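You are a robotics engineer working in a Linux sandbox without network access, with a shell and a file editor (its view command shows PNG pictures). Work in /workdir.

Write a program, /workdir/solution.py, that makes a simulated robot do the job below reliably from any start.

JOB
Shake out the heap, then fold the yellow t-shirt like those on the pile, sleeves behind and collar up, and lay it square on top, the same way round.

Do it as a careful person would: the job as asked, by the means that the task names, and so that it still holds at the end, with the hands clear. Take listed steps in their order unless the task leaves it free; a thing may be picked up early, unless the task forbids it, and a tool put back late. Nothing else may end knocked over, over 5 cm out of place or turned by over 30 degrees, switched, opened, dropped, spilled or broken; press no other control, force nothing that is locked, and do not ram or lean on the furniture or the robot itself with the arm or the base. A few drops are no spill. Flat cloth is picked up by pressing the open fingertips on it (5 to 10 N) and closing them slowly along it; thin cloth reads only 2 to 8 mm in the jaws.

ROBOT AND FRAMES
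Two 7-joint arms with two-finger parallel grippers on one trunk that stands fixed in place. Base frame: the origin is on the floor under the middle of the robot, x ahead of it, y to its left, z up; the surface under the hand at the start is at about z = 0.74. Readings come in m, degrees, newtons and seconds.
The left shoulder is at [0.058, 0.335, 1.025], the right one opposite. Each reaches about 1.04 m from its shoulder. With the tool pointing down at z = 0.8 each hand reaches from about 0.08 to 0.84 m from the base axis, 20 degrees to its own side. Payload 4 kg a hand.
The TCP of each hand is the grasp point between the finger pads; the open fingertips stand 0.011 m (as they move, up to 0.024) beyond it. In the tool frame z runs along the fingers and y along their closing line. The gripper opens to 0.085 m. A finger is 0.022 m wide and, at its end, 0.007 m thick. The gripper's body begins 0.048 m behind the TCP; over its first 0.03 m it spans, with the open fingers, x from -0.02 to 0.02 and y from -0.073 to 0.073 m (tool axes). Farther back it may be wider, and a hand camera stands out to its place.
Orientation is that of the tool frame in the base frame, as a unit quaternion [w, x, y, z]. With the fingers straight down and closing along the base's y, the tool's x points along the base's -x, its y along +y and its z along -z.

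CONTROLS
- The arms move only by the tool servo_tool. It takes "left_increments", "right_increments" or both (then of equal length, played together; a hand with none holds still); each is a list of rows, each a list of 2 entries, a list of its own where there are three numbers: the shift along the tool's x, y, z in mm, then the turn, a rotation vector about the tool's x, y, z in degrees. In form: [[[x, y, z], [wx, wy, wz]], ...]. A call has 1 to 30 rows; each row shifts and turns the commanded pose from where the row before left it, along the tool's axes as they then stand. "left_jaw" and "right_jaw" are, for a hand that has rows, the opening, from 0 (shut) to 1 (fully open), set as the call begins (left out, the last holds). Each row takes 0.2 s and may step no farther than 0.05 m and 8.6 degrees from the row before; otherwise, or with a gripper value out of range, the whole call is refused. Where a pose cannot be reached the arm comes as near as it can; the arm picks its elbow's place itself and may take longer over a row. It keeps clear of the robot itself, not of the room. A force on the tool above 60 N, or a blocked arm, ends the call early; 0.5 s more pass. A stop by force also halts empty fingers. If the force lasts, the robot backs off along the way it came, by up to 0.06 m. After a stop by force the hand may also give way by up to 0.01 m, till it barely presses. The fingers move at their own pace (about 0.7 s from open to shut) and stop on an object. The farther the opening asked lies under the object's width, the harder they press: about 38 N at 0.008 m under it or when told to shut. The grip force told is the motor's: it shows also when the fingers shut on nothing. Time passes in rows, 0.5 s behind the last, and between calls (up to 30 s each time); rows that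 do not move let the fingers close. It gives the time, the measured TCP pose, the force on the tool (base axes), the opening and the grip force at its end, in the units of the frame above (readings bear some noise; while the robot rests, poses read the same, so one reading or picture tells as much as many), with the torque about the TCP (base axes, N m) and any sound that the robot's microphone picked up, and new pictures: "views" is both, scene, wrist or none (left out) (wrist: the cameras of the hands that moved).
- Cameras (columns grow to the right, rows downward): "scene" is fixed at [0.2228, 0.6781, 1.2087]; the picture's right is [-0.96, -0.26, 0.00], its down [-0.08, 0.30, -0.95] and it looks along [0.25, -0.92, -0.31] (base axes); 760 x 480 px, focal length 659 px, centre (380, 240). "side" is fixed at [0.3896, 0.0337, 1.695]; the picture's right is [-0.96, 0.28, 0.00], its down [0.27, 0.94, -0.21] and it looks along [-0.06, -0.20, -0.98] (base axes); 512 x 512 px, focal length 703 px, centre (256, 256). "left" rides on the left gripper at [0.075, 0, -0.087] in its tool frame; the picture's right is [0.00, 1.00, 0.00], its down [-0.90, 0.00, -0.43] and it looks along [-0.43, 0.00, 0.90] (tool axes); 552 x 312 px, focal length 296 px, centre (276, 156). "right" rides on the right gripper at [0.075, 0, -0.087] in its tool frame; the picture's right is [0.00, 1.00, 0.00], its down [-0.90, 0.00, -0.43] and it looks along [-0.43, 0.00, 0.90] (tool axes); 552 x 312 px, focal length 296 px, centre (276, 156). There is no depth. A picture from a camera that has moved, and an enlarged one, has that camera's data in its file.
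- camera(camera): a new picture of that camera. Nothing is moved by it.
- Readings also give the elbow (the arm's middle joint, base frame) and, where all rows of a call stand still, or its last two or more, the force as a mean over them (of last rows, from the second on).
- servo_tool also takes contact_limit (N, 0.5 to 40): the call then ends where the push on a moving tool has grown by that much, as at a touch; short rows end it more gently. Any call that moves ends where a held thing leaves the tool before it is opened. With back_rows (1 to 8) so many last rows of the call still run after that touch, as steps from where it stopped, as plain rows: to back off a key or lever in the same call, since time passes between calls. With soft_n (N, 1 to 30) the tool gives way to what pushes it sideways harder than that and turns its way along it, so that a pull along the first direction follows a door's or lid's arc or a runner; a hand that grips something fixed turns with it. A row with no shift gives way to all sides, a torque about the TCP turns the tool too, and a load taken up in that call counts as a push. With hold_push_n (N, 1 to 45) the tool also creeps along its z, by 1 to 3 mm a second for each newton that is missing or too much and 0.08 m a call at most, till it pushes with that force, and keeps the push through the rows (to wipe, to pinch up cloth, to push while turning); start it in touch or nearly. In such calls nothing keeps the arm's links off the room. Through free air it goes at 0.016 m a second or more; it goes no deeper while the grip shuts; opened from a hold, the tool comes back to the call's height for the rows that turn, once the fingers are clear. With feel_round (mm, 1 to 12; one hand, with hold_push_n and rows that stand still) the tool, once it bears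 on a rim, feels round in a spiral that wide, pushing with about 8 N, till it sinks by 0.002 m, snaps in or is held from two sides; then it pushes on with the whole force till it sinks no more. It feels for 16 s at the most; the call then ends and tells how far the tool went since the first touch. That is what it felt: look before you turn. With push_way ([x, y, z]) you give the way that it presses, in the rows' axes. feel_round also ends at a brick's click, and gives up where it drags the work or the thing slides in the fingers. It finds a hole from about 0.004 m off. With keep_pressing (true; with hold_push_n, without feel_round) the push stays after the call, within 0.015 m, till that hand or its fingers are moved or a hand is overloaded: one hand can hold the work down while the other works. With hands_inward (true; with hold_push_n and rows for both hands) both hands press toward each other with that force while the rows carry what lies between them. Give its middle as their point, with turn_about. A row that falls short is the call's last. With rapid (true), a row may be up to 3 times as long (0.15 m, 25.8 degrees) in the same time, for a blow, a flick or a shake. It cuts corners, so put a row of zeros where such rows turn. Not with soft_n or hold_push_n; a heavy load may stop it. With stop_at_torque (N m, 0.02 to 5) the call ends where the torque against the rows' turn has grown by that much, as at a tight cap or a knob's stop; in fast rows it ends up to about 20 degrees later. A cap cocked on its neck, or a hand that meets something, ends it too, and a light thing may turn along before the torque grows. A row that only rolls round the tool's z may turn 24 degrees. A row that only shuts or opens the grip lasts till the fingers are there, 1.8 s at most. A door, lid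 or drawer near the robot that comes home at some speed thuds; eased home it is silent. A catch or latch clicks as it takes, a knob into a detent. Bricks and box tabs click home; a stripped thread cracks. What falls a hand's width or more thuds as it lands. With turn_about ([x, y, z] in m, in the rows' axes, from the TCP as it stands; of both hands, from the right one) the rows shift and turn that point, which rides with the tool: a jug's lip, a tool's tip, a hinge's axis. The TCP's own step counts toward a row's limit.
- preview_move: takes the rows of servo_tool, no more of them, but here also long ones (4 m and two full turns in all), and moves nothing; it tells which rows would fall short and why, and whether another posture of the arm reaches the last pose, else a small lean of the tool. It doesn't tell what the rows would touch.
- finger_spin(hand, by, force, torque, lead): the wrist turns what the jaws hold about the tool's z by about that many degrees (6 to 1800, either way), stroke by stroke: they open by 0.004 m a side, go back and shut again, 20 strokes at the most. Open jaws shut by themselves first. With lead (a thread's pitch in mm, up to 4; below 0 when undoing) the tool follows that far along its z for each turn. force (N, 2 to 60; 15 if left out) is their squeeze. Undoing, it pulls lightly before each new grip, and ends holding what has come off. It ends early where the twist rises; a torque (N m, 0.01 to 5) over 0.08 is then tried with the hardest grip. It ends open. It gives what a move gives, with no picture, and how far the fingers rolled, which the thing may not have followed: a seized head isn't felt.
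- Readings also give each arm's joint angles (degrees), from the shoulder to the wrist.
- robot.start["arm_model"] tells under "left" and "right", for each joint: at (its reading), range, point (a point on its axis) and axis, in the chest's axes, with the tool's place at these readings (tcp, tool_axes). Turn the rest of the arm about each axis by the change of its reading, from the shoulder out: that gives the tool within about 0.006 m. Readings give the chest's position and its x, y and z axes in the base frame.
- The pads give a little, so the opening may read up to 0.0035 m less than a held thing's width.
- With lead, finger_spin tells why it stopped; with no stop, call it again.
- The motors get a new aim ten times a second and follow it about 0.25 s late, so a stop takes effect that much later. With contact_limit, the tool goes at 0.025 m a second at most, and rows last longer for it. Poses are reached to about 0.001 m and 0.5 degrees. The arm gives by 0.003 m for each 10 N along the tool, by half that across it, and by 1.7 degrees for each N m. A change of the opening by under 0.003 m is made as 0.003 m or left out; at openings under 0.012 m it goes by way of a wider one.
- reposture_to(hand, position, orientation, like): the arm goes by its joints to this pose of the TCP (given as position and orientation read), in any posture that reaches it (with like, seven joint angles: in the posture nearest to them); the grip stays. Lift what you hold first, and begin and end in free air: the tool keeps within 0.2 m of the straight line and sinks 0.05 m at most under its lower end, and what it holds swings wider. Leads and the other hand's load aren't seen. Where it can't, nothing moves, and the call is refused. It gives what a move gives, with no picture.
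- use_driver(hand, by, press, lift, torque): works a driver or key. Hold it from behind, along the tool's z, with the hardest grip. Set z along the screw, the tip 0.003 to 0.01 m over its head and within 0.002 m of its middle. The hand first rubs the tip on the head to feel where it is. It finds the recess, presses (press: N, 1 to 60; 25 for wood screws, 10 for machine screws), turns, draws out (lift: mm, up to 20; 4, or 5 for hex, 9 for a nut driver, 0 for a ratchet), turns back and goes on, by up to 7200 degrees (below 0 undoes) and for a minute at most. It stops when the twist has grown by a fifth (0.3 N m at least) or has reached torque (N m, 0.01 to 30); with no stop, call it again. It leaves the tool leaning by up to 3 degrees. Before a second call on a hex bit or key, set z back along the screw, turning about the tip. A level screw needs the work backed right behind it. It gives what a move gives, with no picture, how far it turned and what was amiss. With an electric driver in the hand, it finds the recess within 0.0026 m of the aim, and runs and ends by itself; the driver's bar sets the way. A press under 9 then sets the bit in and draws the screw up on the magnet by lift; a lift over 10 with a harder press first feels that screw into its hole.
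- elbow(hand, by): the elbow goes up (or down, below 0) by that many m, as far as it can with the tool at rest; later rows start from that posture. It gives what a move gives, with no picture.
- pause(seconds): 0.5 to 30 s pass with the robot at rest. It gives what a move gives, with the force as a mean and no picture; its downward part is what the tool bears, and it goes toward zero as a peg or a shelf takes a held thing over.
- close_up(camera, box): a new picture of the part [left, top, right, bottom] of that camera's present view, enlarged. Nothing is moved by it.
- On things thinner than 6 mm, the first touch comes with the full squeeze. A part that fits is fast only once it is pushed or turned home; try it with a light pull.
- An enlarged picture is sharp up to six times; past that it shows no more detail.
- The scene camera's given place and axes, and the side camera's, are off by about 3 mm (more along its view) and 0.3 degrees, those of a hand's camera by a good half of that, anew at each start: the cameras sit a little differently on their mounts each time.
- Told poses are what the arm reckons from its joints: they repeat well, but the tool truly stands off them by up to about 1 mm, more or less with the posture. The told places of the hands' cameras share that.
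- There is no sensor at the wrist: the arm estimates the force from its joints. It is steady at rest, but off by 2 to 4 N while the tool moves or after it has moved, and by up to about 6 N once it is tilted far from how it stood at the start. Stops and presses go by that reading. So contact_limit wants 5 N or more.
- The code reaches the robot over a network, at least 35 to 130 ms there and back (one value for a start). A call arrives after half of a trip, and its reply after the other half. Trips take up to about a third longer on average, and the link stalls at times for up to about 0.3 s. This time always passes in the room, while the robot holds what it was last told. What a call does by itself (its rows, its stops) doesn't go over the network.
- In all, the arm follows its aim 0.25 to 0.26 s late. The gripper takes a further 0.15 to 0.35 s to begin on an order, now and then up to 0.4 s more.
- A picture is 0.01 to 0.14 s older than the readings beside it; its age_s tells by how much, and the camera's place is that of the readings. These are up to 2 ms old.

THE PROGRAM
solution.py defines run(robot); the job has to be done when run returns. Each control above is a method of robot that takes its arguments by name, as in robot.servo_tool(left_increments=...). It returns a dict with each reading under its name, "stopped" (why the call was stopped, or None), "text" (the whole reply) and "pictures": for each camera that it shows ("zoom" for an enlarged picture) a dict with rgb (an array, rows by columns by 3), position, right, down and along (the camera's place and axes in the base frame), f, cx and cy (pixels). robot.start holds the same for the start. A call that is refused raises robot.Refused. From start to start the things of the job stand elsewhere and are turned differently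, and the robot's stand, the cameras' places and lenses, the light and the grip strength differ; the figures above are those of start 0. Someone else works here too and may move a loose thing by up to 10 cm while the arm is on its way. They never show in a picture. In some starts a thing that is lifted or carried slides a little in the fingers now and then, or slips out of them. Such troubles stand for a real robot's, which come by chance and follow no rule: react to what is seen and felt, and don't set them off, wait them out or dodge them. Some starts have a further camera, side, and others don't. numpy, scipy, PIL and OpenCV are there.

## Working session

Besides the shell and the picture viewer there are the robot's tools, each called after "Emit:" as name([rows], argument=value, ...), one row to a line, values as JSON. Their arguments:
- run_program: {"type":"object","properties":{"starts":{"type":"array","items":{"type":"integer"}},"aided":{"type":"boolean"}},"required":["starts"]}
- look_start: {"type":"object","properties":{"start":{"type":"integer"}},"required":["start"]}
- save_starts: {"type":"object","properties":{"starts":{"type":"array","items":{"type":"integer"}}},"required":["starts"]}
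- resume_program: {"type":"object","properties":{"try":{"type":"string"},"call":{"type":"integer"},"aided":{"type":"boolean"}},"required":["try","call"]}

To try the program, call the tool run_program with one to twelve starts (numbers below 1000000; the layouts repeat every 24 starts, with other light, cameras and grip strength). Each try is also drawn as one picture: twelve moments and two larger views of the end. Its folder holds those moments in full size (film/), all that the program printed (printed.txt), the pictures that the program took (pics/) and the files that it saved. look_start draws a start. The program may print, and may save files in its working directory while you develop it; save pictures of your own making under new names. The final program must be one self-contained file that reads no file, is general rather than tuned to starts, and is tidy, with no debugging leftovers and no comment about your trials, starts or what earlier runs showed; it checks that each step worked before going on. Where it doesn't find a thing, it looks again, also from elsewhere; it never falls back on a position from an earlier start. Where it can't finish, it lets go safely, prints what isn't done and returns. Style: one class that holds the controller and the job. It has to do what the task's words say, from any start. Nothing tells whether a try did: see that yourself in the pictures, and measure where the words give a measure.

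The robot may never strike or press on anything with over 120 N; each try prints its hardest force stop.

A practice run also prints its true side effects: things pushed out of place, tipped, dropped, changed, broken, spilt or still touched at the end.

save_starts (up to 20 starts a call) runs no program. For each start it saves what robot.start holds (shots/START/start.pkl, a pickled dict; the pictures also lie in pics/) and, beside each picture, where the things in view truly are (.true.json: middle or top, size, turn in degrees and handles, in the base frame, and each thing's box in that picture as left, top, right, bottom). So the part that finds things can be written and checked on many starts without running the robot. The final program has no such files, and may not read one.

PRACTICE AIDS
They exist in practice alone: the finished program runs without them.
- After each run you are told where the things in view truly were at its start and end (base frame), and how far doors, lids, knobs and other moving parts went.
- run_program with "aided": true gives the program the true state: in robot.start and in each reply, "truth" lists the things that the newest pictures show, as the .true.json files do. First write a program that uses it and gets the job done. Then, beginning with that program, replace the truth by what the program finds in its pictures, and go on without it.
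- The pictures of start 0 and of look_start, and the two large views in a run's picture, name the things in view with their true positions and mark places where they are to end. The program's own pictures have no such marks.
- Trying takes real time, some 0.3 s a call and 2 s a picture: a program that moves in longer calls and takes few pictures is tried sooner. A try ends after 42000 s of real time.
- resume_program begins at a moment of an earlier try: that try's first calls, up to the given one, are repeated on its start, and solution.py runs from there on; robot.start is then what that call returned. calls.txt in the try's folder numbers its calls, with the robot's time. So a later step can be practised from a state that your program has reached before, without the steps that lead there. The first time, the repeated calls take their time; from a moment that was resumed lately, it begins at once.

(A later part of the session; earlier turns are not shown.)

```bash
cd /workdir; cat > mont.py <<'EOF'
import pickle, json, numpy as np, cv2, sys
ids=[12,13,14,15,16,17,18,19,20,21,22,23,24,25,100,1001,54321,777777]
for cam in ['side','scene']:
    ims=[]
    for i in ids:
        s=pickle.load(open(f'shots/{i}/start.pkl','rb'))
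        if cam not in s['pictures']:
            print(i,'no',cam); ims.append(np.zeros((10,320,3),np.uint8)); continue
        p=s['pictures'][cam]
        ims.append(cv2.resize(p['rgb'],(320,int(320*p['rgb'].shape[0]/p['rgb'].shape[1]))))
    h=max(i.shape[0] for i in ims)
    ims=[np.pad(i,((0,h-i.shape[0]),(0,0),(0,0))) for i in ims]
    im=np.vstack([np.hstack(ims[r*6:r*6+6]) for r in range(3)])
    cv2.imwrite(f'v/{cam}.png',im[...,::-1])
import glob
for i in list(range(12))+ids:
    th={}
    for f in glob.glob(f'shots/{i}/pics/*.true.json'):
        for o in json.load(open(f))['things']:
            th[(o['name'],o['centre'][2])]=o
    s=pickle.load(open(f'shots/{i}/start.pkl','rb'))
    print(i,[(k[0][:6],o['centre'],o.get('yaw'),o.get('size'),o.get('lies_open')) for k,o in sorted(th.items()) if k[1]!=0.758], s['left_position'],s['right_position'], {c:(p['rgb'].shape[:2],p['f']) for c,p in s['pictures'].items() if c in('left',)})
EOF
python3 mont.py
```

```text
0 [('folded', [0.44, -0.271, 0.778], -115.0, [0.18, 0.199, 0.02], None), ('pile b', [0.444, -0.271, 0.744], -116.0, [0.21, 0.24, 0.008], None), ('yellow', [0.451, -0.044, 0.774], None, None, 0.23)] [0.4889, 0.2373, 1.0249] [0.4782, -0.2585, 1.0603] {'left': ((312, 552), 296.0)}
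1 [('folded', [0.409, -0.268, 0.778], -68.0, [0.18, 0.199, 0.02], None), ('pile b', [0.411, -0.265, 0.744], -69.0, [0.21, 0.24, 0.008], None), ('yellow', [0.535, -0.056, 0.774], None, None, 0.23)] [0.4973, 0.2191, 1.0215] [0.4334, -0.1536, 1.09] {'left': ((312, 552), 296.0)}
2 [('folded', [0.489, -0.303, 0.778], -78.0, [0.18, 0.199, 0.02], None), ('pile b', [0.492, -0.3, 0.744], -78.0, [0.21, 0.24, 0.008], None), ('yellow', [0.604, 0.017, 0.774], None, None, 0.23)] [0.4976, 0.2173, 1.0335] [0.5013, -0.21, 1.0466] {'left': ((312, 552), 296.0)}
3 [('folded', [0.631, -0.268, 0.778], -111.0, [0.18, 0.199, 0.02], None), ('pile b', [0.635, -0.268, 0.744], -112.0, [0.21, 0.24, 0.008], None), ('yellow', [0.531, 0.027, 0.774], None, None, 0.23)] [0.5095, 0.1906, 1.0237] [0.4887, -0.2379, 1.0486] {'left': ((312, 552), 296.0)}
4 [('folded', [0.566, -0.266, 0.778], -95.0, [0.18, 0.199, 0.02], None), ('pile b', [0.57, -0.264, 0.744], -95.0, [0.21, 0.24, 0.008], None), ('yellow', [0.555, 0.062, 0.774], None, None, 0.23)] [0.4307, 0.161, 1.0738] [0.4969, -0.2197, 1.0182] {'left': ((312, 552), 296.0)}
5 [('folded', [0.624, -0.517, 0.778], -77.0, [0.18, 0.199, 0.02], None), ('pile b', [0.627, -0.515, 0.744], -78.0, [0.21, 0.24, 0.008], None), ('yellow', [0.652, -0.287, 0.774], None, None, 0.22)] [0.3754, -0.0297, 1.0504] [0.4778, -0.4056, 1.0102] {'left': ((312, 552), 296.0)}
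6 [('folded', [0.457, -0.295, 0.778], -97.0, [0.18, 0.199, 0.02], None), ('pile b', [0.46, -0.294, 0.744], -97.0, [0.21, 0.24, 0.008], None), ('yellow', [0.513, 0.025, 0.774], None, None, 0.23)] [0.441, 0.1307, 1.1131] [0.5009, -0.211, 1.0487] {'left': ((312, 552), 296.0)}
7 [('folded', [0.592, -0.201, 0.778], -105.0, [0.18, 0.199, 0.02], None), ('pile b', [0.596, -0.2, 0.744], -105.0, [0.21, 0.24, 0.008], None), ('yellow', [0.578, 0.077, 0.774], None, None, 0.23)] [0.4222, 0.1831, 1.0679] [0.5221, -0.148, 1.0087] {'left': ((312, 552), 296.0)}
8 [('folded', [0.582, -0.26, 0.778], -100.0, [0.18, 0.199, 0.02], None), ('pile b', [0.586, -0.259, 0.744], -100.0, [0.21, 0.24, 0.008], None), ('yellow', [0.622, 0.042, 0.774], None, None, 0.22)] [0.4909, 0.2335, 1.0337] [0.489, -0.2371, 1.0249] {'left': ((312, 552), 296.0)}
9 [('folded', [0.648, -0.341, 0.778], -70.0, [0.18, 0.199, 0.02], None), ('pile b', [0.651, -0.338, 0.744], -71.0, [0.21, 0.24, 0.008], None), ('yellow', [0.501, -0.099, 0.774], None, None, 0.23)] [0.4432, 0.1231, 1.0616] [0.5227, -0.3363, 1.0131] {'left': ((312, 552), 296.0)}
10 [('folded', [0.629, -0.23, 0.778], -80.0, [0.18, 0.199, 0.02], None), ('pile b', [0.632, -0.228, 0.744], -80.0, [0.21, 0.24, 0.008], None), ('yellow', [0.474, 0.029, 0.774], None, None, 0.23)] [0.4803, 0.2543, 1.0241] [0.4341, -0.1515, 1.0854] {'left': ((312, 552), 296.0)}
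11 [('folded', [0.588, -0.276, 0.778], -123.0, [0.18, 0.199, 0.02], None), ('pile b', [0.592, -0.276, 0.744], -124.0, [0.21, 0.24, 0.008], None), ('yellow', [0.443, 0.011, 0.774], None, None, 0.23)] [0.5076, 0.1954, 1.0254] [0.4261, -0.1721, 1.0987] {'left': ((312, 552), 296.0)}
12 [('folded', [0.538, -0.252, 0.778], -91.0, [0.18, 0.199, 0.02], None), ('pile b', [0.542, -0.251, 0.744], -92.0, [0.21, 0.24, 0.008], None), ('yellow', [0.544, 0.018, 0.774], None, None, 0.23)] [0.5018, 0.2078, 1.0459] [0.4378, -0.1399, 1.0761] {'left': ((312, 552), 296.0)}
13 [('folded', [0.558, -0.279, 0.778], -79.0, [0.18, 0.199, 0.02], None), ('pile b', [0.561, -0.276, 0.744], -80.0, [0.21, 0.24, 0.008], None), ('yellow', [0.531, -0.044, 0.774], None, None, 0.23)] [0.517, 0.167, 1.0259] [0.4874, -0.241, 1.0627] {'left': ((312, 552), 296.0)}
14 [('folded', [0.659, 0.026, 0.778], -114.0, [0.18, 0.199, 0.02], None), ('yellow', [0.655, 0.341, 0.774], None, None, 0.23)] [0.4929, 0.4977, 1.0205] [0.3763, -0.0057, 1.0921] {'left': ((312, 552), 296.0)}
15 [('folded', [0.585, -0.197, 0.778], -75.0, [0.18, 0.199, 0.02], None), ('pile b', [0.588, -0.195, 0.744], -76.0, [0.21, 0.24, 0.008], None), ('yellow', [0.471, 0.064, 0.774], None, None, 0.23)] [0.4976, 0.2187, 1.009] [0.5125, -0.181, 1.0212] {'left': ((312, 552), 296.0)}
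16 [('folded', [0.557, -0.315, 0.778], -99.0, [0.18, 0.199, 0.02], None), ('pile b', [0.56, -0.314, 0.744], -99.0, [0.21, 0.24, 0.008], None), ('yellow', [0.627, 0.001, 0.774], None, None, 0.23)] [0.447, 0.1075, 1.0797] [0.4995, -0.2147, 1.0256] {'left': ((312, 552), 296.0)}
17 [('folded', [0.492, -0.182, 0.778], -99.0, [0.18, 0.199, 0.02], None), ('pile b', [0.496, -0.181, 0.744], -100.0, [0.21, 0.24, 0.008], None), ('yellow', [0.541, 0.043, 0.774], None, None, 0.23)] [0.4943, 0.2258, 1.0542] [0.449, -0.1027, 1.0346] {'left': ((312, 552), 296.0)}
18 [('folded', [0.567, -0.262, 0.778], -91.0, [0.18, 0.199, 0.02], None), ('pile b', [0.57, -0.261, 0.744], -92.0, [0.21, 0.24, 0.008], None), ('yellow', [0.523, 0.037, 0.774], None, None, 0.23)] [0.4248, 0.1745, 1.1111] [0.5089, -0.1911, 1.0144] {'left': ((312, 552), 296.0)}
19 [('folded', [0.636, -0.222, 0.778], -103.0, [0.18, 0.199, 0.02], None), ('pile b', [0.64, -0.221, 0.744], -104.0, [0.21, 0.24, 0.008], None), ('yellow', [0.64, 0.095, 0.774], None, None, 0.22)] [0.4663, 0.2802, 1.0897] [0.4421, -0.1258, 1.0768] {'left': ((312, 552), 296.0)}
20 [('folded', [0.472, -0.19, 0.778], -89.0, [0.18, 0.199, 0.02], None), ('pile b', [0.476, -0.188, 0.744], -89.0, [0.21, 0.24, 0.008], None), ('yellow', [0.587, 0.012, 0.774], None, None, 0.23)] [0.4955, 0.2232, 1.0455] [0.5193, -0.1595, 1.0375] {'left': ((312, 552), 296.0)}
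21 [('folded', [0.512, -0.292, 0.778], -59.0, [0.18, 0.199, 0.02], None), ('pile b', [0.514, -0.289, 0.744], -60.0, [0.21, 0.24, 0.008], None), ('yellow', [0.552, 0.013, 0.774], None, None, 0.22)] [0.4416, 0.1289, 1.0847] [0.4193, -0.1903, 1.0853] {'left': ((312, 552), 296.0)}
22 [('folded', [0.661, -0.295, 0.778], -93.0, [0.18, 0.199, 0.02], None), ('pile b', [0.664, -0.294, 0.744], -93.0, [0.21, 0.24, 0.008], None), ('yellow', [0.604, -0.056, 0.774], None, None, 0.23)] [0.4878, 0.2402, 1.0397] [0.4141, -0.1997, 1.0888] {'left': ((312, 552), 296.0)}
23 [('folded', [0.574, -0.309, 0.778], -89.0, [0.18, 0.199, 0.02], None), ('pile b', [0.577, -0.307, 0.744], -90.0, [0.21, 0.24, 0.008], None), ('yellow', [0.59, -0.011, 0.774], None, None, 0.23)] [0.5324, 0.1091, 1.0078] [0.4469, -0.3093, 1.0835] {'left': ((312, 552), 296.0)}
24 [('folded', [0.44, -0.271, 0.778], -115.0, [0.18, 0.199, 0.02], None), ('pile b', [0.444, -0.271, 0.744], -116.0, [0.21, 0.24, 0.008], None), ('yellow', [0.451, -0.044, 0.774], None, None, 0.23)] [0.5243, 0.1453, 1.0133] [0.494, -0.227, 1.0389] {'left': ((312, 552), 296.0)}
25 [('folded', [0.409, -0.268, 0.778], -68.0, [0.18, 0.199, 0.02], None), ('pile b', [0.411, -0.265, 0.744], -69.0, [0.21, 0.24, 0.008], None), ('yellow', [0.535, -0.056, 0.774], None, None, 0.23)] [0.4408, 0.1288, 1.0936] [0.4948, -0.2259, 1.0585] {'left': ((312, 552), 296.0)}
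100 [('folded', [0.566, -0.266, 0.778], -95.0, [0.18, 0.199, 0.02], None), ('pile b', [0.57, -0.264, 0.744], -95.0, [0.21, 0.24, 0.008], None), ('yellow', [0.555, 0.062, 0.774], None, None, 0.23)] [0.4229, 0.1819, 1.1054] [0.4196, -0.1886, 1.1066] {'left': ((312, 552), 296.0)}
1001 [('folded', [0.492, -0.182, 0.778], -99.0, [0.18, 0.199, 0.02], None), ('pile b', [0.496, -0.181, 0.744], -100.0, [0.21, 0.24, 0.008], None), ('yellow', [0.541, 0.043, 0.774], None, None, 0.23)] [0.4579, 0.2928, 1.0729] [0.4262, -0.1721, 1.0887] {'left': ((312, 552), 296.0)}
54321 [('folded', [0.648, -0.341, 0.778], -70.0, [0.18, 0.199, 0.02], None), ('pile b', [0.651, -0.338, 0.744], -71.0, [0.21, 0.24, 0.008], None), ('yellow', [0.501, -0.099, 0.774], None, None, 0.23)] [0.4401, 0.1329, 1.0605] [0.4769, -0.2606, 1.0248] {'left': ((312, 552), 296.0)}
777777 [('folded', [0.648, -0.341, 0.778], -70.0, [0.18, 0.199, 0.02], None), ('pile b', [0.651, -0.338, 0.744], -71.0, [0.21, 0.24, 0.008], None), ('yellow', [0.501, -0.099, 0.774], None, None, 0.23)] [0.4361, 0.1452, 1.1072] [0.4449, -0.3122, 1.0561] {'left': ((312, 552), 296.0)}
```

View /workdir/v/side.png

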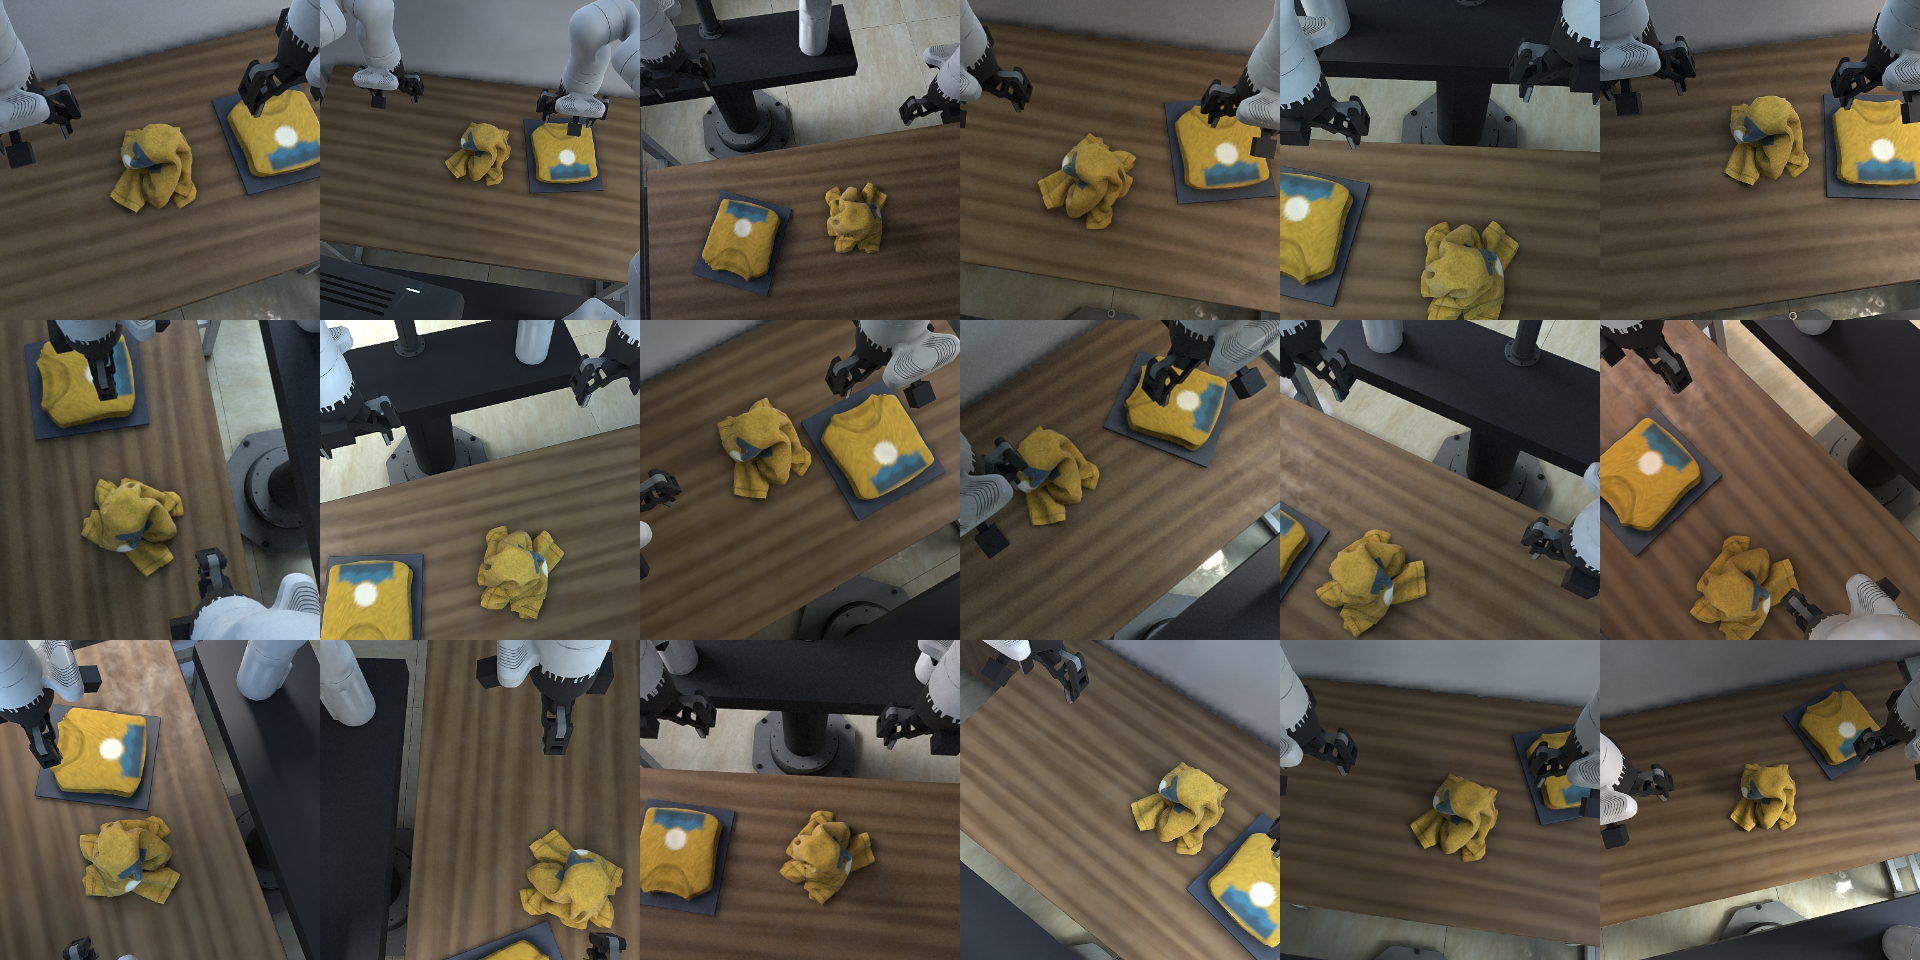

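View /workdir/v/scene.png

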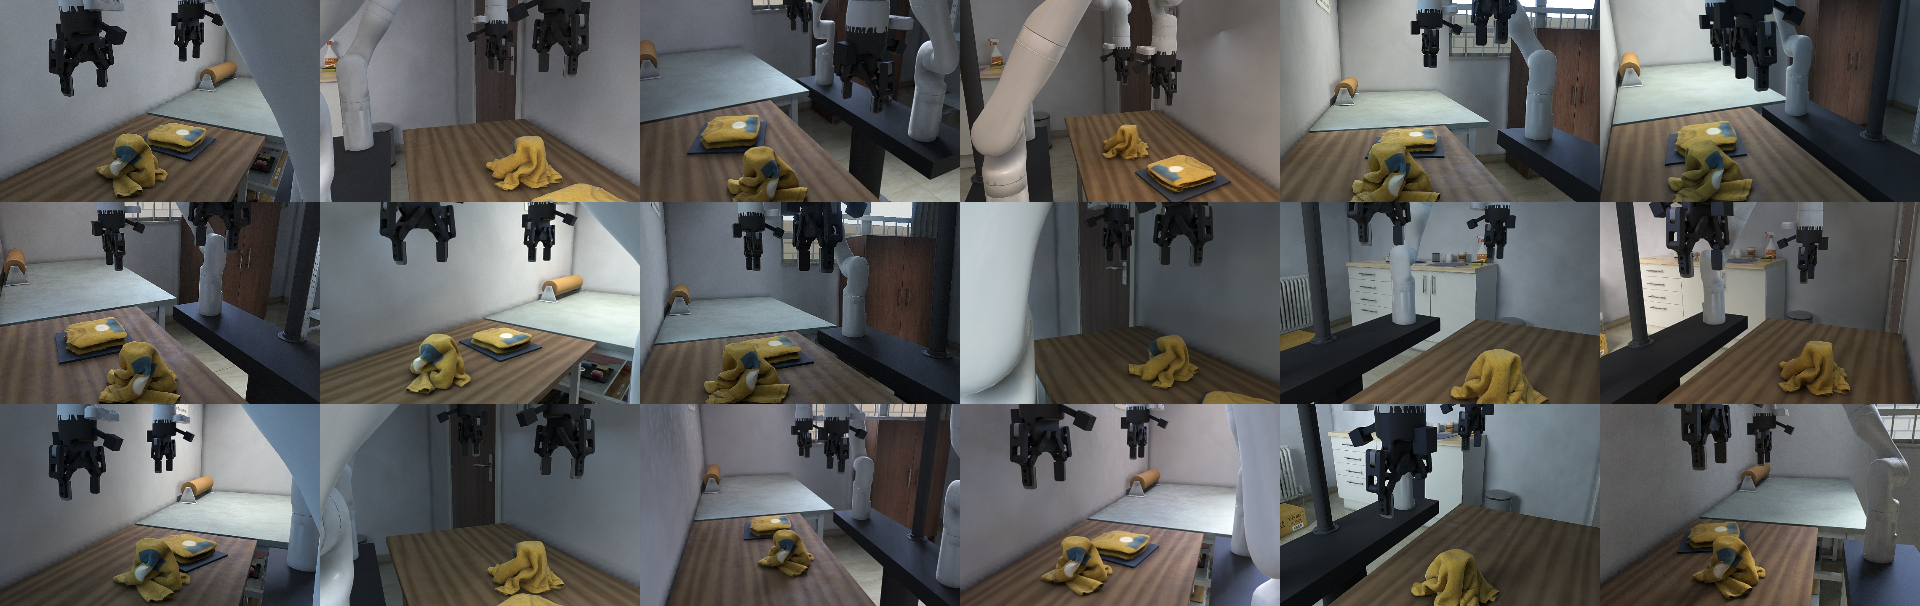

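Emit:
look_start(start=4)

```text
clock: 0.0
left_position: [0.4307, 0.161, 1.0738]
left_orientation: [0.0, 0.0, 1.0, 0.0]
left_contact_force: [0.0, 0.0, 0.0]
left_ft_torque: [0.0, 0.0, 0.0]
left_width: 0.0853
left_grasp_force: 0.1
left_joint angles: [-14.9, 21.8, -57.1, 84.7, 18.3, 83.4, 137.5]
left_elbow: [0.2039, 0.3768, 1.4171]
right_position: [0.4969, -0.2197, 1.0182]
right_orientation: [0.0, 0.0, 1.0, 0.0]
right_contact_force: [0.0, 0.0, 0.0]
right_ft_torque: [0.0, 0.0, 0.0]
right_width: 0.0853
right_grasp_force: 0.1
right_joint angles: [-21.9, 32.3, -59.8, 84.5, 28.1, 79.3, 140.7]
right_elbow: [0.2611, -0.42, 1.3829]
chest position: [0.0001, -0.0001, 1.0249]
chest axes: [[1.0, 0.0004, 0.0], [-0.0004, 1.0, 0.0], [0.0, 0.0, 1.0]]
pictures: runs/003_start4/pics/000_scene.png, runs/003_start4/pics/000_right.png, runs/003_start4/pics/000_left.png, runs/003_start4/pics/000_side.png
```

```bash
cd /workdir; cat > base.py <<'EOF'
import time, pickle
import numpy as np, cv2
from scipy.spatial.transform import Rotation as Rot, Slerp

HANDS = ("left", "right")
DOWN = Rot.from_quat([0, 1, 0, 0])

def quat(q):
    return Rot.from_quat([q[1], q[2], q[3], q[0]])

def tool(yaw=0.0, pitch=0.0, roll=0.0):
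    """fingers down, turned by yaw about z; pitch>0 leans the fingertips toward +x (before yaw), roll>0 toward +y"""
    return Rot.from_euler("z", yaw, degrees=True) * Rot.from_euler("y", -pitch, degrees=True) * Rot.from_euler("x", roll, degrees=True) * DOWN

class Base:
    def __init__(self, robot):
        self.robot = robot
        self.last = robot.start
        self.cmd = {h: (np.array(self.last[h + "_position"]), quat(self.last[h + "_orientation"])) for h in HANDS}
        self.t0 = time.time()
        self.n = 0
    def pos(self, h): return np.array(self.last[h + "_position"])
    def sync(self):
        self.cmd = {h: (np.array(self.last[h + "_position"]), quat(self.last[h + "_orientation"])) for h in HANDS}
    def log(self, *a):
        print(f"[{time.time()-self.t0:7.1f} clk {self.last.get('clock',0):6.1f}]", *a, flush=True)
    def state(self, tag=""):
        r = self.last
        self.log(tag, "stopped:", r.get("stopped"), *[f"{h[0]}: p{r[h+'_position']} F{r[h+'_contact_force']} w{r[h+'_width']}" for h in HANDS])
    def play(self, poses, jaw=None, **kw):
        """poses: {hand: [(p, R), ...]} one pose a row"""
        n = len(next(iter(poses.values())))
        for a in range(0, n, 30):
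            args = dict(kw)
            if a + 30 < n: args.pop("views", None)
            for h, seq in poses.items():
                p, R = self.cmd[h]
                rows = []
                for q, S in seq[a:a + 30]:
                    rows.append([(R.inv().apply(np.asarray(q) - p) * 1000).tolist(), (R.inv() * S).as_rotvec(degrees=True).tolist()])
                    p, R = np.asarray(q, float), S
                self.cmd[h] = (p, R)
                args[h + "_increments"] = rows
                if jaw and h in jaw: args[h + "_jaw"] = jaw[h]
            self.last = self.robot.servo_tool(**args)
            if self.last["stopped"]:
                self.sync()
                break
        return self.last
    def line(self, start, goal, n):
        (p, R), (q, S) = start, goal
        rv = (R.inv() * S).as_rotvec()
        return [(p + (np.asarray(q) - p) * t, R * Rot.from_rotvec(rv * t)) for t in np.arange(1, n + 1) / n]
    def move(self, goals, step=0.045, turn=8.0, jaw=None, **kw):
        n = 1
        goals = {h: (np.asarray(g[0], float), self.cmd[h][1] if g[1] is None else g[1]) for h, g in goals.items()}
        for h, (q, S) in goals.items():
            p, R = self.cmd[h]
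            n = max(n, int(np.ceil(np.linalg.norm(q - p) / step)), int(np.ceil(np.degrees((R.inv() * S).magnitude()) / turn)))
        return self.play({h: self.line(self.cmd[h], g, n) for h, g in goals.items()}, jaw, **kw)
    def save(self, name, pic):
        pickle.dump(pic, open(name + ".pkl", "wb"))
    def truth(self, r=None):
        r = r or self.last
        return r.get("truth")
EOF
cat > exp1.py <<'EOF'
def run(robot):
    b = Base(robot)
    print(robot.start.keys()); print(robot.start.get("truth"))
    r = b.move({"left": ([0.45, 0.10, 1.20], tool(0, -20)), "right": ([0.50, -0.27, 1.10], tool(0, -25))}, views="both")
    b.state("up"); print(r["text"]); print(r.keys())
    r = robot.close_up(camera="right", box=[138, 20, 414, 220]); b.log("cu", r["text"], r.keys(), {k:(v if k!='rgb' else v.shape) for k,v in r["pictures"]["zoom"].items()})
    r = robot.close_up(camera="left", box=[0, 0, 552, 312]); b.log("cu", r["text"], {k:(v if k!='rgb' else v.shape) for k,v in r["pictures"]["zoom"].items()})
    r = robot.close_up(camera="left", box=[200, 20, 340, 160]); b.log("cu", r["text"], {k:(v if k!='rgb' else v.shape) for k,v in r["pictures"]["zoom"].items()})
    r = robot.close_up(camera="side", box=[80, 220, 260, 400]); b.log("cu", r["text"], {k:(v if k!='rgb' else v.shape) for k,v in r["pictures"]["zoom"].items()})
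    r = b.move({"left": ([0.30, 0.30, 1.30], tool(0, 0)), "right": ([0.30, -0.30, 1.30], tool(0, 0))}, views="both")
    b.state("up2"); print(r["text"])
    r = robot.pause(seconds=5); b.log("pause")
EOF
cat base.py exp1.py > solution.py
```

```text
(no output)
```

Emit:
run_program(starts=[4], aided=true)

```text
start 4: the program ran to its end; ended at 10 s after 7 calls; force stops 0; side effects: none; picture: runs/004_start4/film.png
truly, at the start (base frame, m): yellow t-shirt middle [0.555, 0.062, 0.774], its own corners (two of the hem, then the upper outer ends) [[0.453, 0.084, 0.742], [0.535, 0.036, 0.741], [0.601, -0.024, 0.743], [0.561, 0.166, 0.741]], the middle of its top edge [0.662, 0.062, 0.751], 23% lying open; folded yellow t-shirt middle [0.566, -0.266, 0.778], turned -95.0 degrees; folded yellow t-shirt middle [0.569, -0.263, 0.758], turned -96.0 degrees; pile board middle [0.57, -0.264, 0.744], turned -95.0 degrees
truly, at the end (base frame, m): yellow t-shirt middle [0.555, 0.062, 0.774], its own corners (two of the hem, then the upper outer ends) [[0.453, 0.084, 0.742], [0.535, 0.036, 0.741], [0.601, -0.024, 0.743], [0.561, 0.166, 0.741]], the middle of its top edge [0.662, 0.062, 0.751], 23% lying open; folded yellow t-shirt middle [0.566, -0.266, 0.778], turned -95.0 degrees; folded yellow t-shirt middle [0.569, -0.263, 0.758], turned -96.0 degrees; pile board middle [0.57, -0.264, 0.744], turned -95.0 degrees
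imes; it has an f, cx and cy of its own', 'truth', 'pictures']) {'position': array([ 0.4646, -0.271 ,  1.2114]), 'right': array([0.0045, 1.    , 0.0042]), 'down': array([ 0.9992, -0.0047,  0.0416]), 'along': array([ 0.0416,  0.004 , -0.9992]), 'f': 461.8, 'cx': 276.0, 'cy': 212.2, 'age_s': 0.037, 'rgb': (312, 552, 3)}
[    6.5 clk    2.7] cu 1.00 times; it has an f, cx and cy of its own {'position': array([0.3948, 0.115 , 1.2726]), 'right': array([ 0.0019,  1.    , -0.0031]), 'down': array([ 0.9837, -0.0013,  0.1795]), 'along': array([ 0.1795, -0.0033, -0.9837]), 'f': 296.0, 'cx': 276.0, 'cy': 156.0, 'age_s': 0.043, 'rgb': (312, 552, 3)}
[    7.1 clk    2.7] cu 2.23 times; it has an f, cx and cy of its own {'position': array([0.3948, 0.115 , 1.2726]), 'right': array([ 0.0019,  1.    , -0.0031]), 'down': array([ 0.9837, -0.0012,  0.1796]), 'along': array([ 0.1796, -0.0033, -0.9837]), 'f': 659.8, 'cx': 289.4, 'cy': 303.1, 'age_s': 0.037, 'rgb': (312, 552, 3)}
[    7.7 clk    2.7] cu 2.84 times; it has an f, cx and cy of its own {'position': array([0.3988, 0.0563, 1.6241]), 'right': array([-0.613 , -0.7901,  0.    ]), 'down': array([-0.7738,  0.6004, -0.202 ]), 'along': array([ 0.1596, -0.1239, -0.9794]), 'f': 2000.7, 'cx': 500.6, 'cy': 102.4, 'age_s': 0.097, 'rgb': (512, 512, 3)}
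[    9.3 clk    4.2] up2 stopped: None l: p[0.4225, 0.1434, 1.1814] F[-0.8, -0.3, 2.8] w0.0853 r: p[0.4997, -0.2715, 1.1019] F[0.8, 0.1, 1.0] w0.0853
clock: 4.2
left_position: [0.4225, 0.1434, 1.1814]
left_orientation: [-0.105, 0.001, 0.995, -0.003]
left_contact_force: [-0.8, -0.3, 2.8]
left_ft_torque: [0.01, -0.32, 0.05]
left_width: 0.0853
left_grasp_force: 0.0
left_joint angles: [13.9, 23.2, -17.2, 54.6, 0.3, 113.4, 149.8]
left_elbow: [0.221, 0.2959, 1.4119]
right_position: [0.4997, -0.2715, 1.1019]
right_orientation: [-0.199, 0.001, 0.98, 0.003]
right_contact_force: [0.8, 0.1, 1.0]
right_ft_torque: [0.08, -0.02, -0.16]
right_width: 0.0853
right_grasp_force: 0.1
right_joint angles: [-3.0, 38.1, -21.4, 48.6, 7.0, 117.4, 165.2]
right_elbow: [0.3171, -0.3499, 1.3571]
right hand out of reach, approached as far as the arm can: row 1 (row 1: joint 6 at its end (1 is at the shoulder); short by 0.039 m and 2.0 degrees)
left joints allow a turn about the tool's z of: [30.0, -340.0]
right joints allow a turn about the tool's z of: [350.0, -10.0]
chest position: [0.0002, -0.0001, 1.0249]
chest axes: [[1.0, -0.0001, -0.0001], [0.0001, 1.0, 0.0], [0.0001, 0.0, 1.0]]
[   15.4 clk    4.2] pause
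```

```bash
cd /workdir; ls -R runs | head -80
```

```text
runs:
003_start4
004_start4

runs/003_start4:
pics

runs/003_start4/pics:
000_left.json
000_left.png
000_right.json
000_right.png
000_scene.json
000_scene.png
000_side.json
000_side.png

runs/004_start4:
calls.txt
film
film.png
pics
printed.txt
solution.py

runs/004_start4/film:
00_0s.png
01_0s.png
02_3s.png
03_3s.png
04_3s.png
05_4s.png
06_4s.png
07_10s.png
08_10s.png
09_10s.png
10_10s.png
11_10s.png

runs/004_start4/pics:
000_left.json
000_left.png
000_right.json
000_right.png
000_scene.json
000_scene.png
000_side.json
000_side.png
001_left.json
001_left.png
001_right.json
001_right.png
001_scene.json
001_scene.png
002_zoom.json
002_zoom.png
003_zoom.json
003_zoom.png
004_zoom.json
004_zoom.png
005_zoom.json
005_zoom.png
006_left.json
006_left.png
006_right.json
006_right.png
006_scene.json
006_scene.png
```

View /workdir/runs/004_start4/film.png

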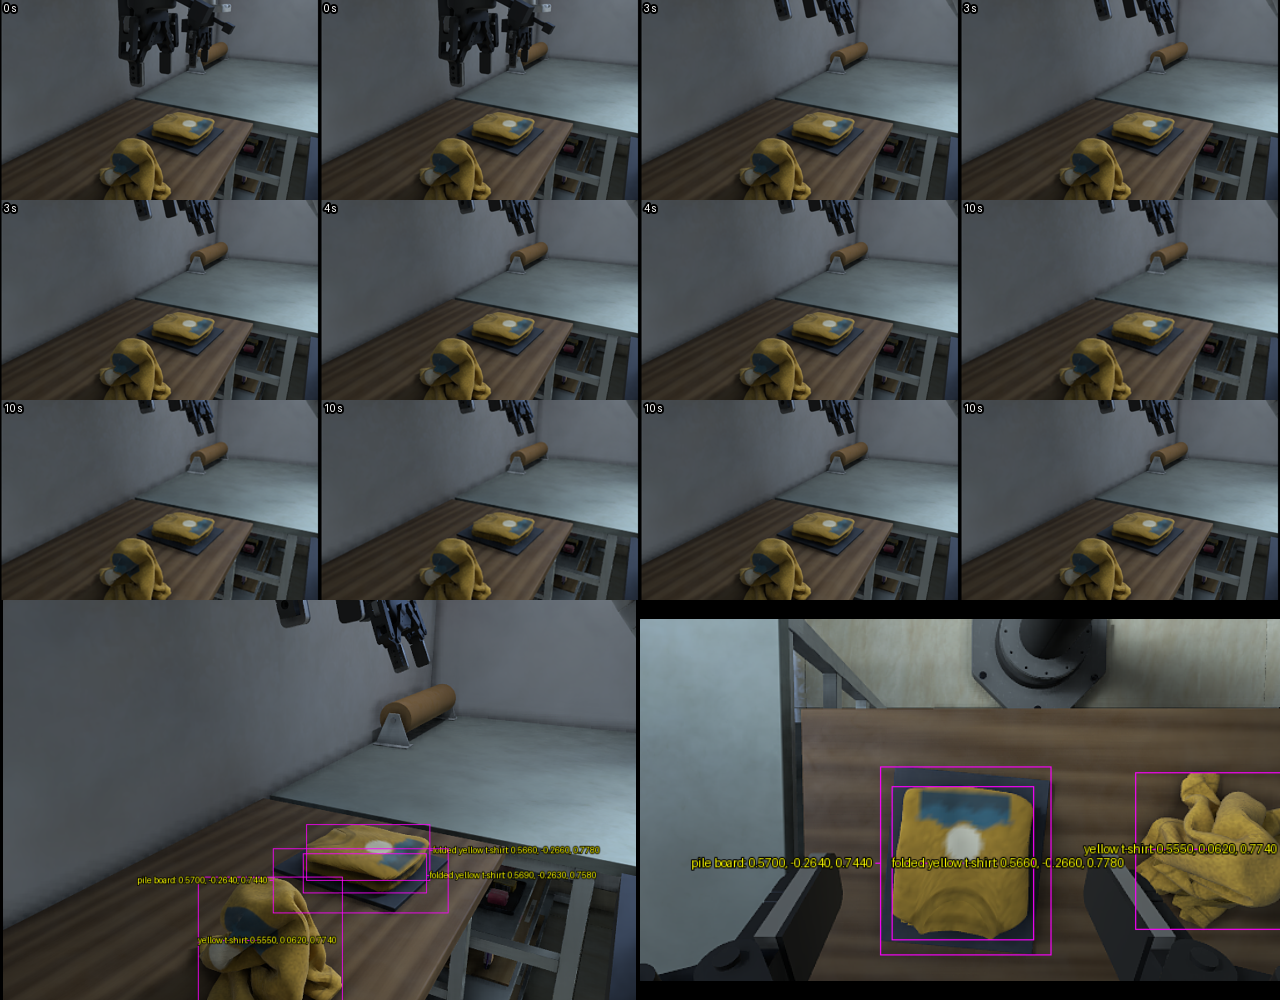

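```bash
cd /workdir; cat runs/004_start4/printed.txt | cut -c1-1500 | head -60; cat runs/004_start4/calls.txt; cat > m.py <<'EOF'
import sys, cv2, numpy as np, glob
def mont(files, out, cols=2, w=None, label=True):
    ims=[cv2.imread(f) if isinstance(f,str) else f for f in files]
    if w: ims=[cv2.resize(i,(w,int(w*i.shape[0]/i.shape[1])),interpolation=cv2.INTER_AREA if w<i.shape[1] else cv2.INTER_CUBIC) for i in ims]
    H=max(i.shape[0] for i in ims); W=max(i.shape[1] for i in ims)
    ims=[np.pad(i,((0,H-i.shape[0]),(0,W-i.shape[1]),(0,0))) for i in ims]
    if label:
        for i,f in zip(ims,files):
            if isinstance(f,str):
                p=f.split('/'); cv2.putText(i,(p[1]+' ' if len(p)>2 else '')+p[-1][:-4],(4,14),0,0.45,(255,255,0),1)
    while len(ims)%cols: ims.append(np.zeros_like(ims[0]))
    cv2.imwrite(out,np.vstack([np.hstack(ims[r:r+cols]) for r in range(0,len(ims),cols)]))
if __name__=='__main__':
    mont(sys.argv[3:],'v/m.png',int(sys.argv[1]),int(sys.argv[2]) or None)
EOF
python3 m.py 2 800 runs/004_start4/pics/00[1-5]_{zoom,left,right}.png 2>/dev/null || python3 m.py 2 800 runs/004_start4/pics/001_{left,right}.png runs/004_start4/pics/00[2-5]_zoom.png
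```

```text
dict_keys(['stopped', 'text', 'clock', 'left_position', 'left_orientation', 'left_contact_force', 'left_ft_torque', 'left_width', 'left_grasp_force', 'left_joint angles', 'left_elbow', 'right_position', 'right_orientation', 'right_contact_force', 'right_ft_torque', 'right_width', 'right_grasp_force', 'right_joint angles', 'right_elbow', 'chest position', 'chest axes', 'truth', 'pictures', 'arm_model'])
[{'name': 'yellow t-shirt', 'centre': [0.555, 0.062, 0.774], 'corners': [[0.449, 0.051, 0.744], [0.595, -0.034, 0.752], [0.663, 0.064, 0.742], [0.56, 0.18, 0.745]], 'top_z': 0.854, 'own_corners': [[0.453, 0.084, 0.742], [0.535, 0.036, 0.741], [0.601, -0.024, 0.743], [0.561, 0.166, 0.741]], 'lies_open': 0.23, 'neck': [0.662, 0.062, 0.751]}, {'name': 'folded yellow t-shirt', 'centre': [0.566, -0.266, 0.778], 'size': [0.18, 0.199, 0.02], 'yaw': -95.0, 'tilt': 0, 'foot_top_z': [0.768, 0.789]}, {'name': 'folded yellow t-shirt', 'centre': [0.569, -0.263, 0.758], 'size': [0.18, 0.199, 0.02], 'yaw': -96.0, 'tilt': 0, 'foot_top_z': [0.745, 0.77]}, {'name': 'pile board', 'centre': [0.57, -0.264, 0.744], 'size': [0.21, 0.24, 0.008], 'yaw': -95.0, 'tilt': 0, 'foot_top_z': [0.74, 0.748]}]
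[    5.5 clk    2.7] up stopped: None l: p[0.445, 0.1149, 1.1692] F[0.5, 1.2, 1.9] w0.0853 r: p[0.4995, -0.271, 1.1021] F[-0.6, 0.2, 1.1] w0.0853
clock: 2.7
left_position: [0.445, 0.1149, 1.1692]
left_orientation: [-0.131, 0.0, 0.991, -0.001]
left_contact_force: [0.5, 1.2, 1.9]
left_ft_torque: [-0.2, -0.02, -0.01]
left_width: 0.0853
left_grasp_force: 0.0
left_joint angles: [17.4, 30.6, -16.7, 45.6, 0.2, 117.5, 147.3]
left_elbow: [0.265, 0.272, 1.3878]
left hand out of reach, approached as far as the arm can: row 4 (row 4: joint 6 at its end (1 is at the shoulder); short by 0.034 m and 5.0 degrees)
right_position: [0.4995, -0.271, 1.1021]
right_orientation: [-0.199, 0.001, 0.98, 0.003]
right_contact_force: [-0.6, 0.2, 1.1]
right_ft_torque: [0.15, -0.24, -0.12]
right_width: 0.0853
right_grasp_force: 0.0
right_joint angles: [-3.0, 38.1, -21.3, 48.6, 7.0, 117.4, 165.3]
right_elbow: [0.3171, -0.349, 1.3568]
left joints allow a turn about the tool's z of: [30.0, -330.0]
right joints allow a turn about the tool's z of: [0.0, 0.0]
chest position: [0.0001, -0.0001, 1.0249]
chest axes: [[1.0, 0.0, 0.0], [0.0, 1.0, 0.0], [0.0, 0.0, 1.0]]
dict_keys(['stopped', 'text', 'clock', 'left_position', 'left_orientation', 'left_contact_force', 'left_ft_torque', 'left_width', 'left_grasp_force', 'left_joint angles', 'left_elbow', 'left hand out of reach, approached as far as the arm can', 'right_position', 'right_orientation', 'right_contact_force', 'right_ft_torque', 'right_width', 'right_grasp_force', 'right_joint angles', 'right_elbow', "left joints allow a turn about the tool's z of", "right joints allow a turn about the tool's z of", 'chest position', 'chest axes', 'truth', 'pictures'])
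[    6.0 clk    2.7] cu 1.56 times; it has an f, cx and cy of its own dict_keys(['stopped', 'text', '1.56 times; it has an f, cx and cy of its own', 'truth', 'pictures']) {'position': array([ 0.4646, -0.271 ,  1.2114]), 'right': array([0.0045, 1.    , 0.0042]), 'down': array([ 0.9992, -0.0047,  0.0416]), 'along': array([ 0.0416,  0.004 , -0.9992]), 'f': 461.8, 'cx': 276.0, 'cy': 212.2, 'age_s': 0.037, 'rgb': (312, 552, 3)}
[    6.5 clk    2.7] cu 1.00 times; it has an f, cx and cy of its own {'position': array([0.3948, 0.115 , 1.2726]), 'right': array([ 0.0019,  1.    , -0.0031]), 'down': array([ 0.9837, -0.0013,  0.1795]), 'along': array([ 0.1795, -0.0033, -0.9837]), 'f': 296.0, 'cx': 276.0, 'cy': 156.0, 'age_s': 0.043, 'rgb': (312, 552, 3)}
[    7.1 clk    2.7] cu 2.23 times; it has an f, cx and cy of its own {'position': array([0.3948, 0.115 , 1.2726]), 'right': array([ 0.0019,  1.    , -0.0031]), 'down': array([ 0.9837, -0.0012,  0.1796]), 'along': array([ 0.1796, -0.0033, -0.9837]), 'f': 659.8, 'cx': 289.4, 'cy': 303.1, 'age_s': 0.037, 'rgb': (312, 552, 3)}
[    7.7 clk    2.7] cu 2.84 times; it has an f, cx and cy of its own {'position': array([0.3988, 0.0563, 1.6241]), 'right': array([-0.613 , -0.7901,  0.    ]), 'down': array([-0.7738,  0.6004, -0.202 ]), 'along': array([ 0.1596, -0.1239, -0.9794]), 'f': 2000.7, 'cx': 500.6, 'cy': 102.4, 'age_s': 0.097, 'rgb': (512, 512, 3)}
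[    9.3 clk    4.2] up2 stopped: None l: p[0.4225, 0.1434, 1.1814] F[-0.8, -0.3, 2.8] w0.0853 r: p[0.4997, -0.2715, 1.1019] F[0.8, 0.1, 1.0] w0.0853
clock: 4.2
left_position: [0.4225, 0.1434, 1.1814]
left_orientation: [-0.105, 0.001, 0.995, -0.003]
left_contact_force: [-0.8, -0.3, 2.8]
left_ft_torque: [0.01, -0.32, 0.05]
left_width: 0.0853
left_grasp_force: 0.0
left_joint angles: [13.9, 23.2, -17.2, 54.6, 0.3, 113.4, 149.8]
left_elbow: [0.221, 0.2959, 1.4119]
right_position: [0.4997, -0.2715, 1.1019]
right_orientation: [-0.199, 0.001, 0.98, 0.003]
right_contact_force: [0.8, 0.1, 1.0]
right_ft_torque: [0.08, -0.02, -0.16]
right_width: 0.0853
right_grasp_force: 0.1
right_joint angles: [-3.0, 38.1, -21.4, 48.6, 7.0, 117.4, 165.2]
right_elbow: [0.3171, -0.3499, 1.3571]
right hand out of reach, approached as far as the arm can: row 1 (row 1: joint 6 at its end (1 is at the shoulder); short by 0.039 m and 2.0 degrees)
left joints allow a turn about the tool's z of: [30.0, -340.0]
right joints allow a turn about the tool's z of: [350.0, -10.0]
chest position: [0.0002, -0.0001, 1.0249]
chest axes: [[1.0, -0.0001, -0.0001], [0.0001, 1.0, 0.0], [0.0001, 0.0, 1.0]]
[   15.4 clk    4.2] pause
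1 2.7 s servo_tool
2 2.9 s close_up
3 3.0 s close_up
4 3.2 s close_up
5 3.4 s close_up
6 4.2 s servo_tool
7 9.9 s pause
```

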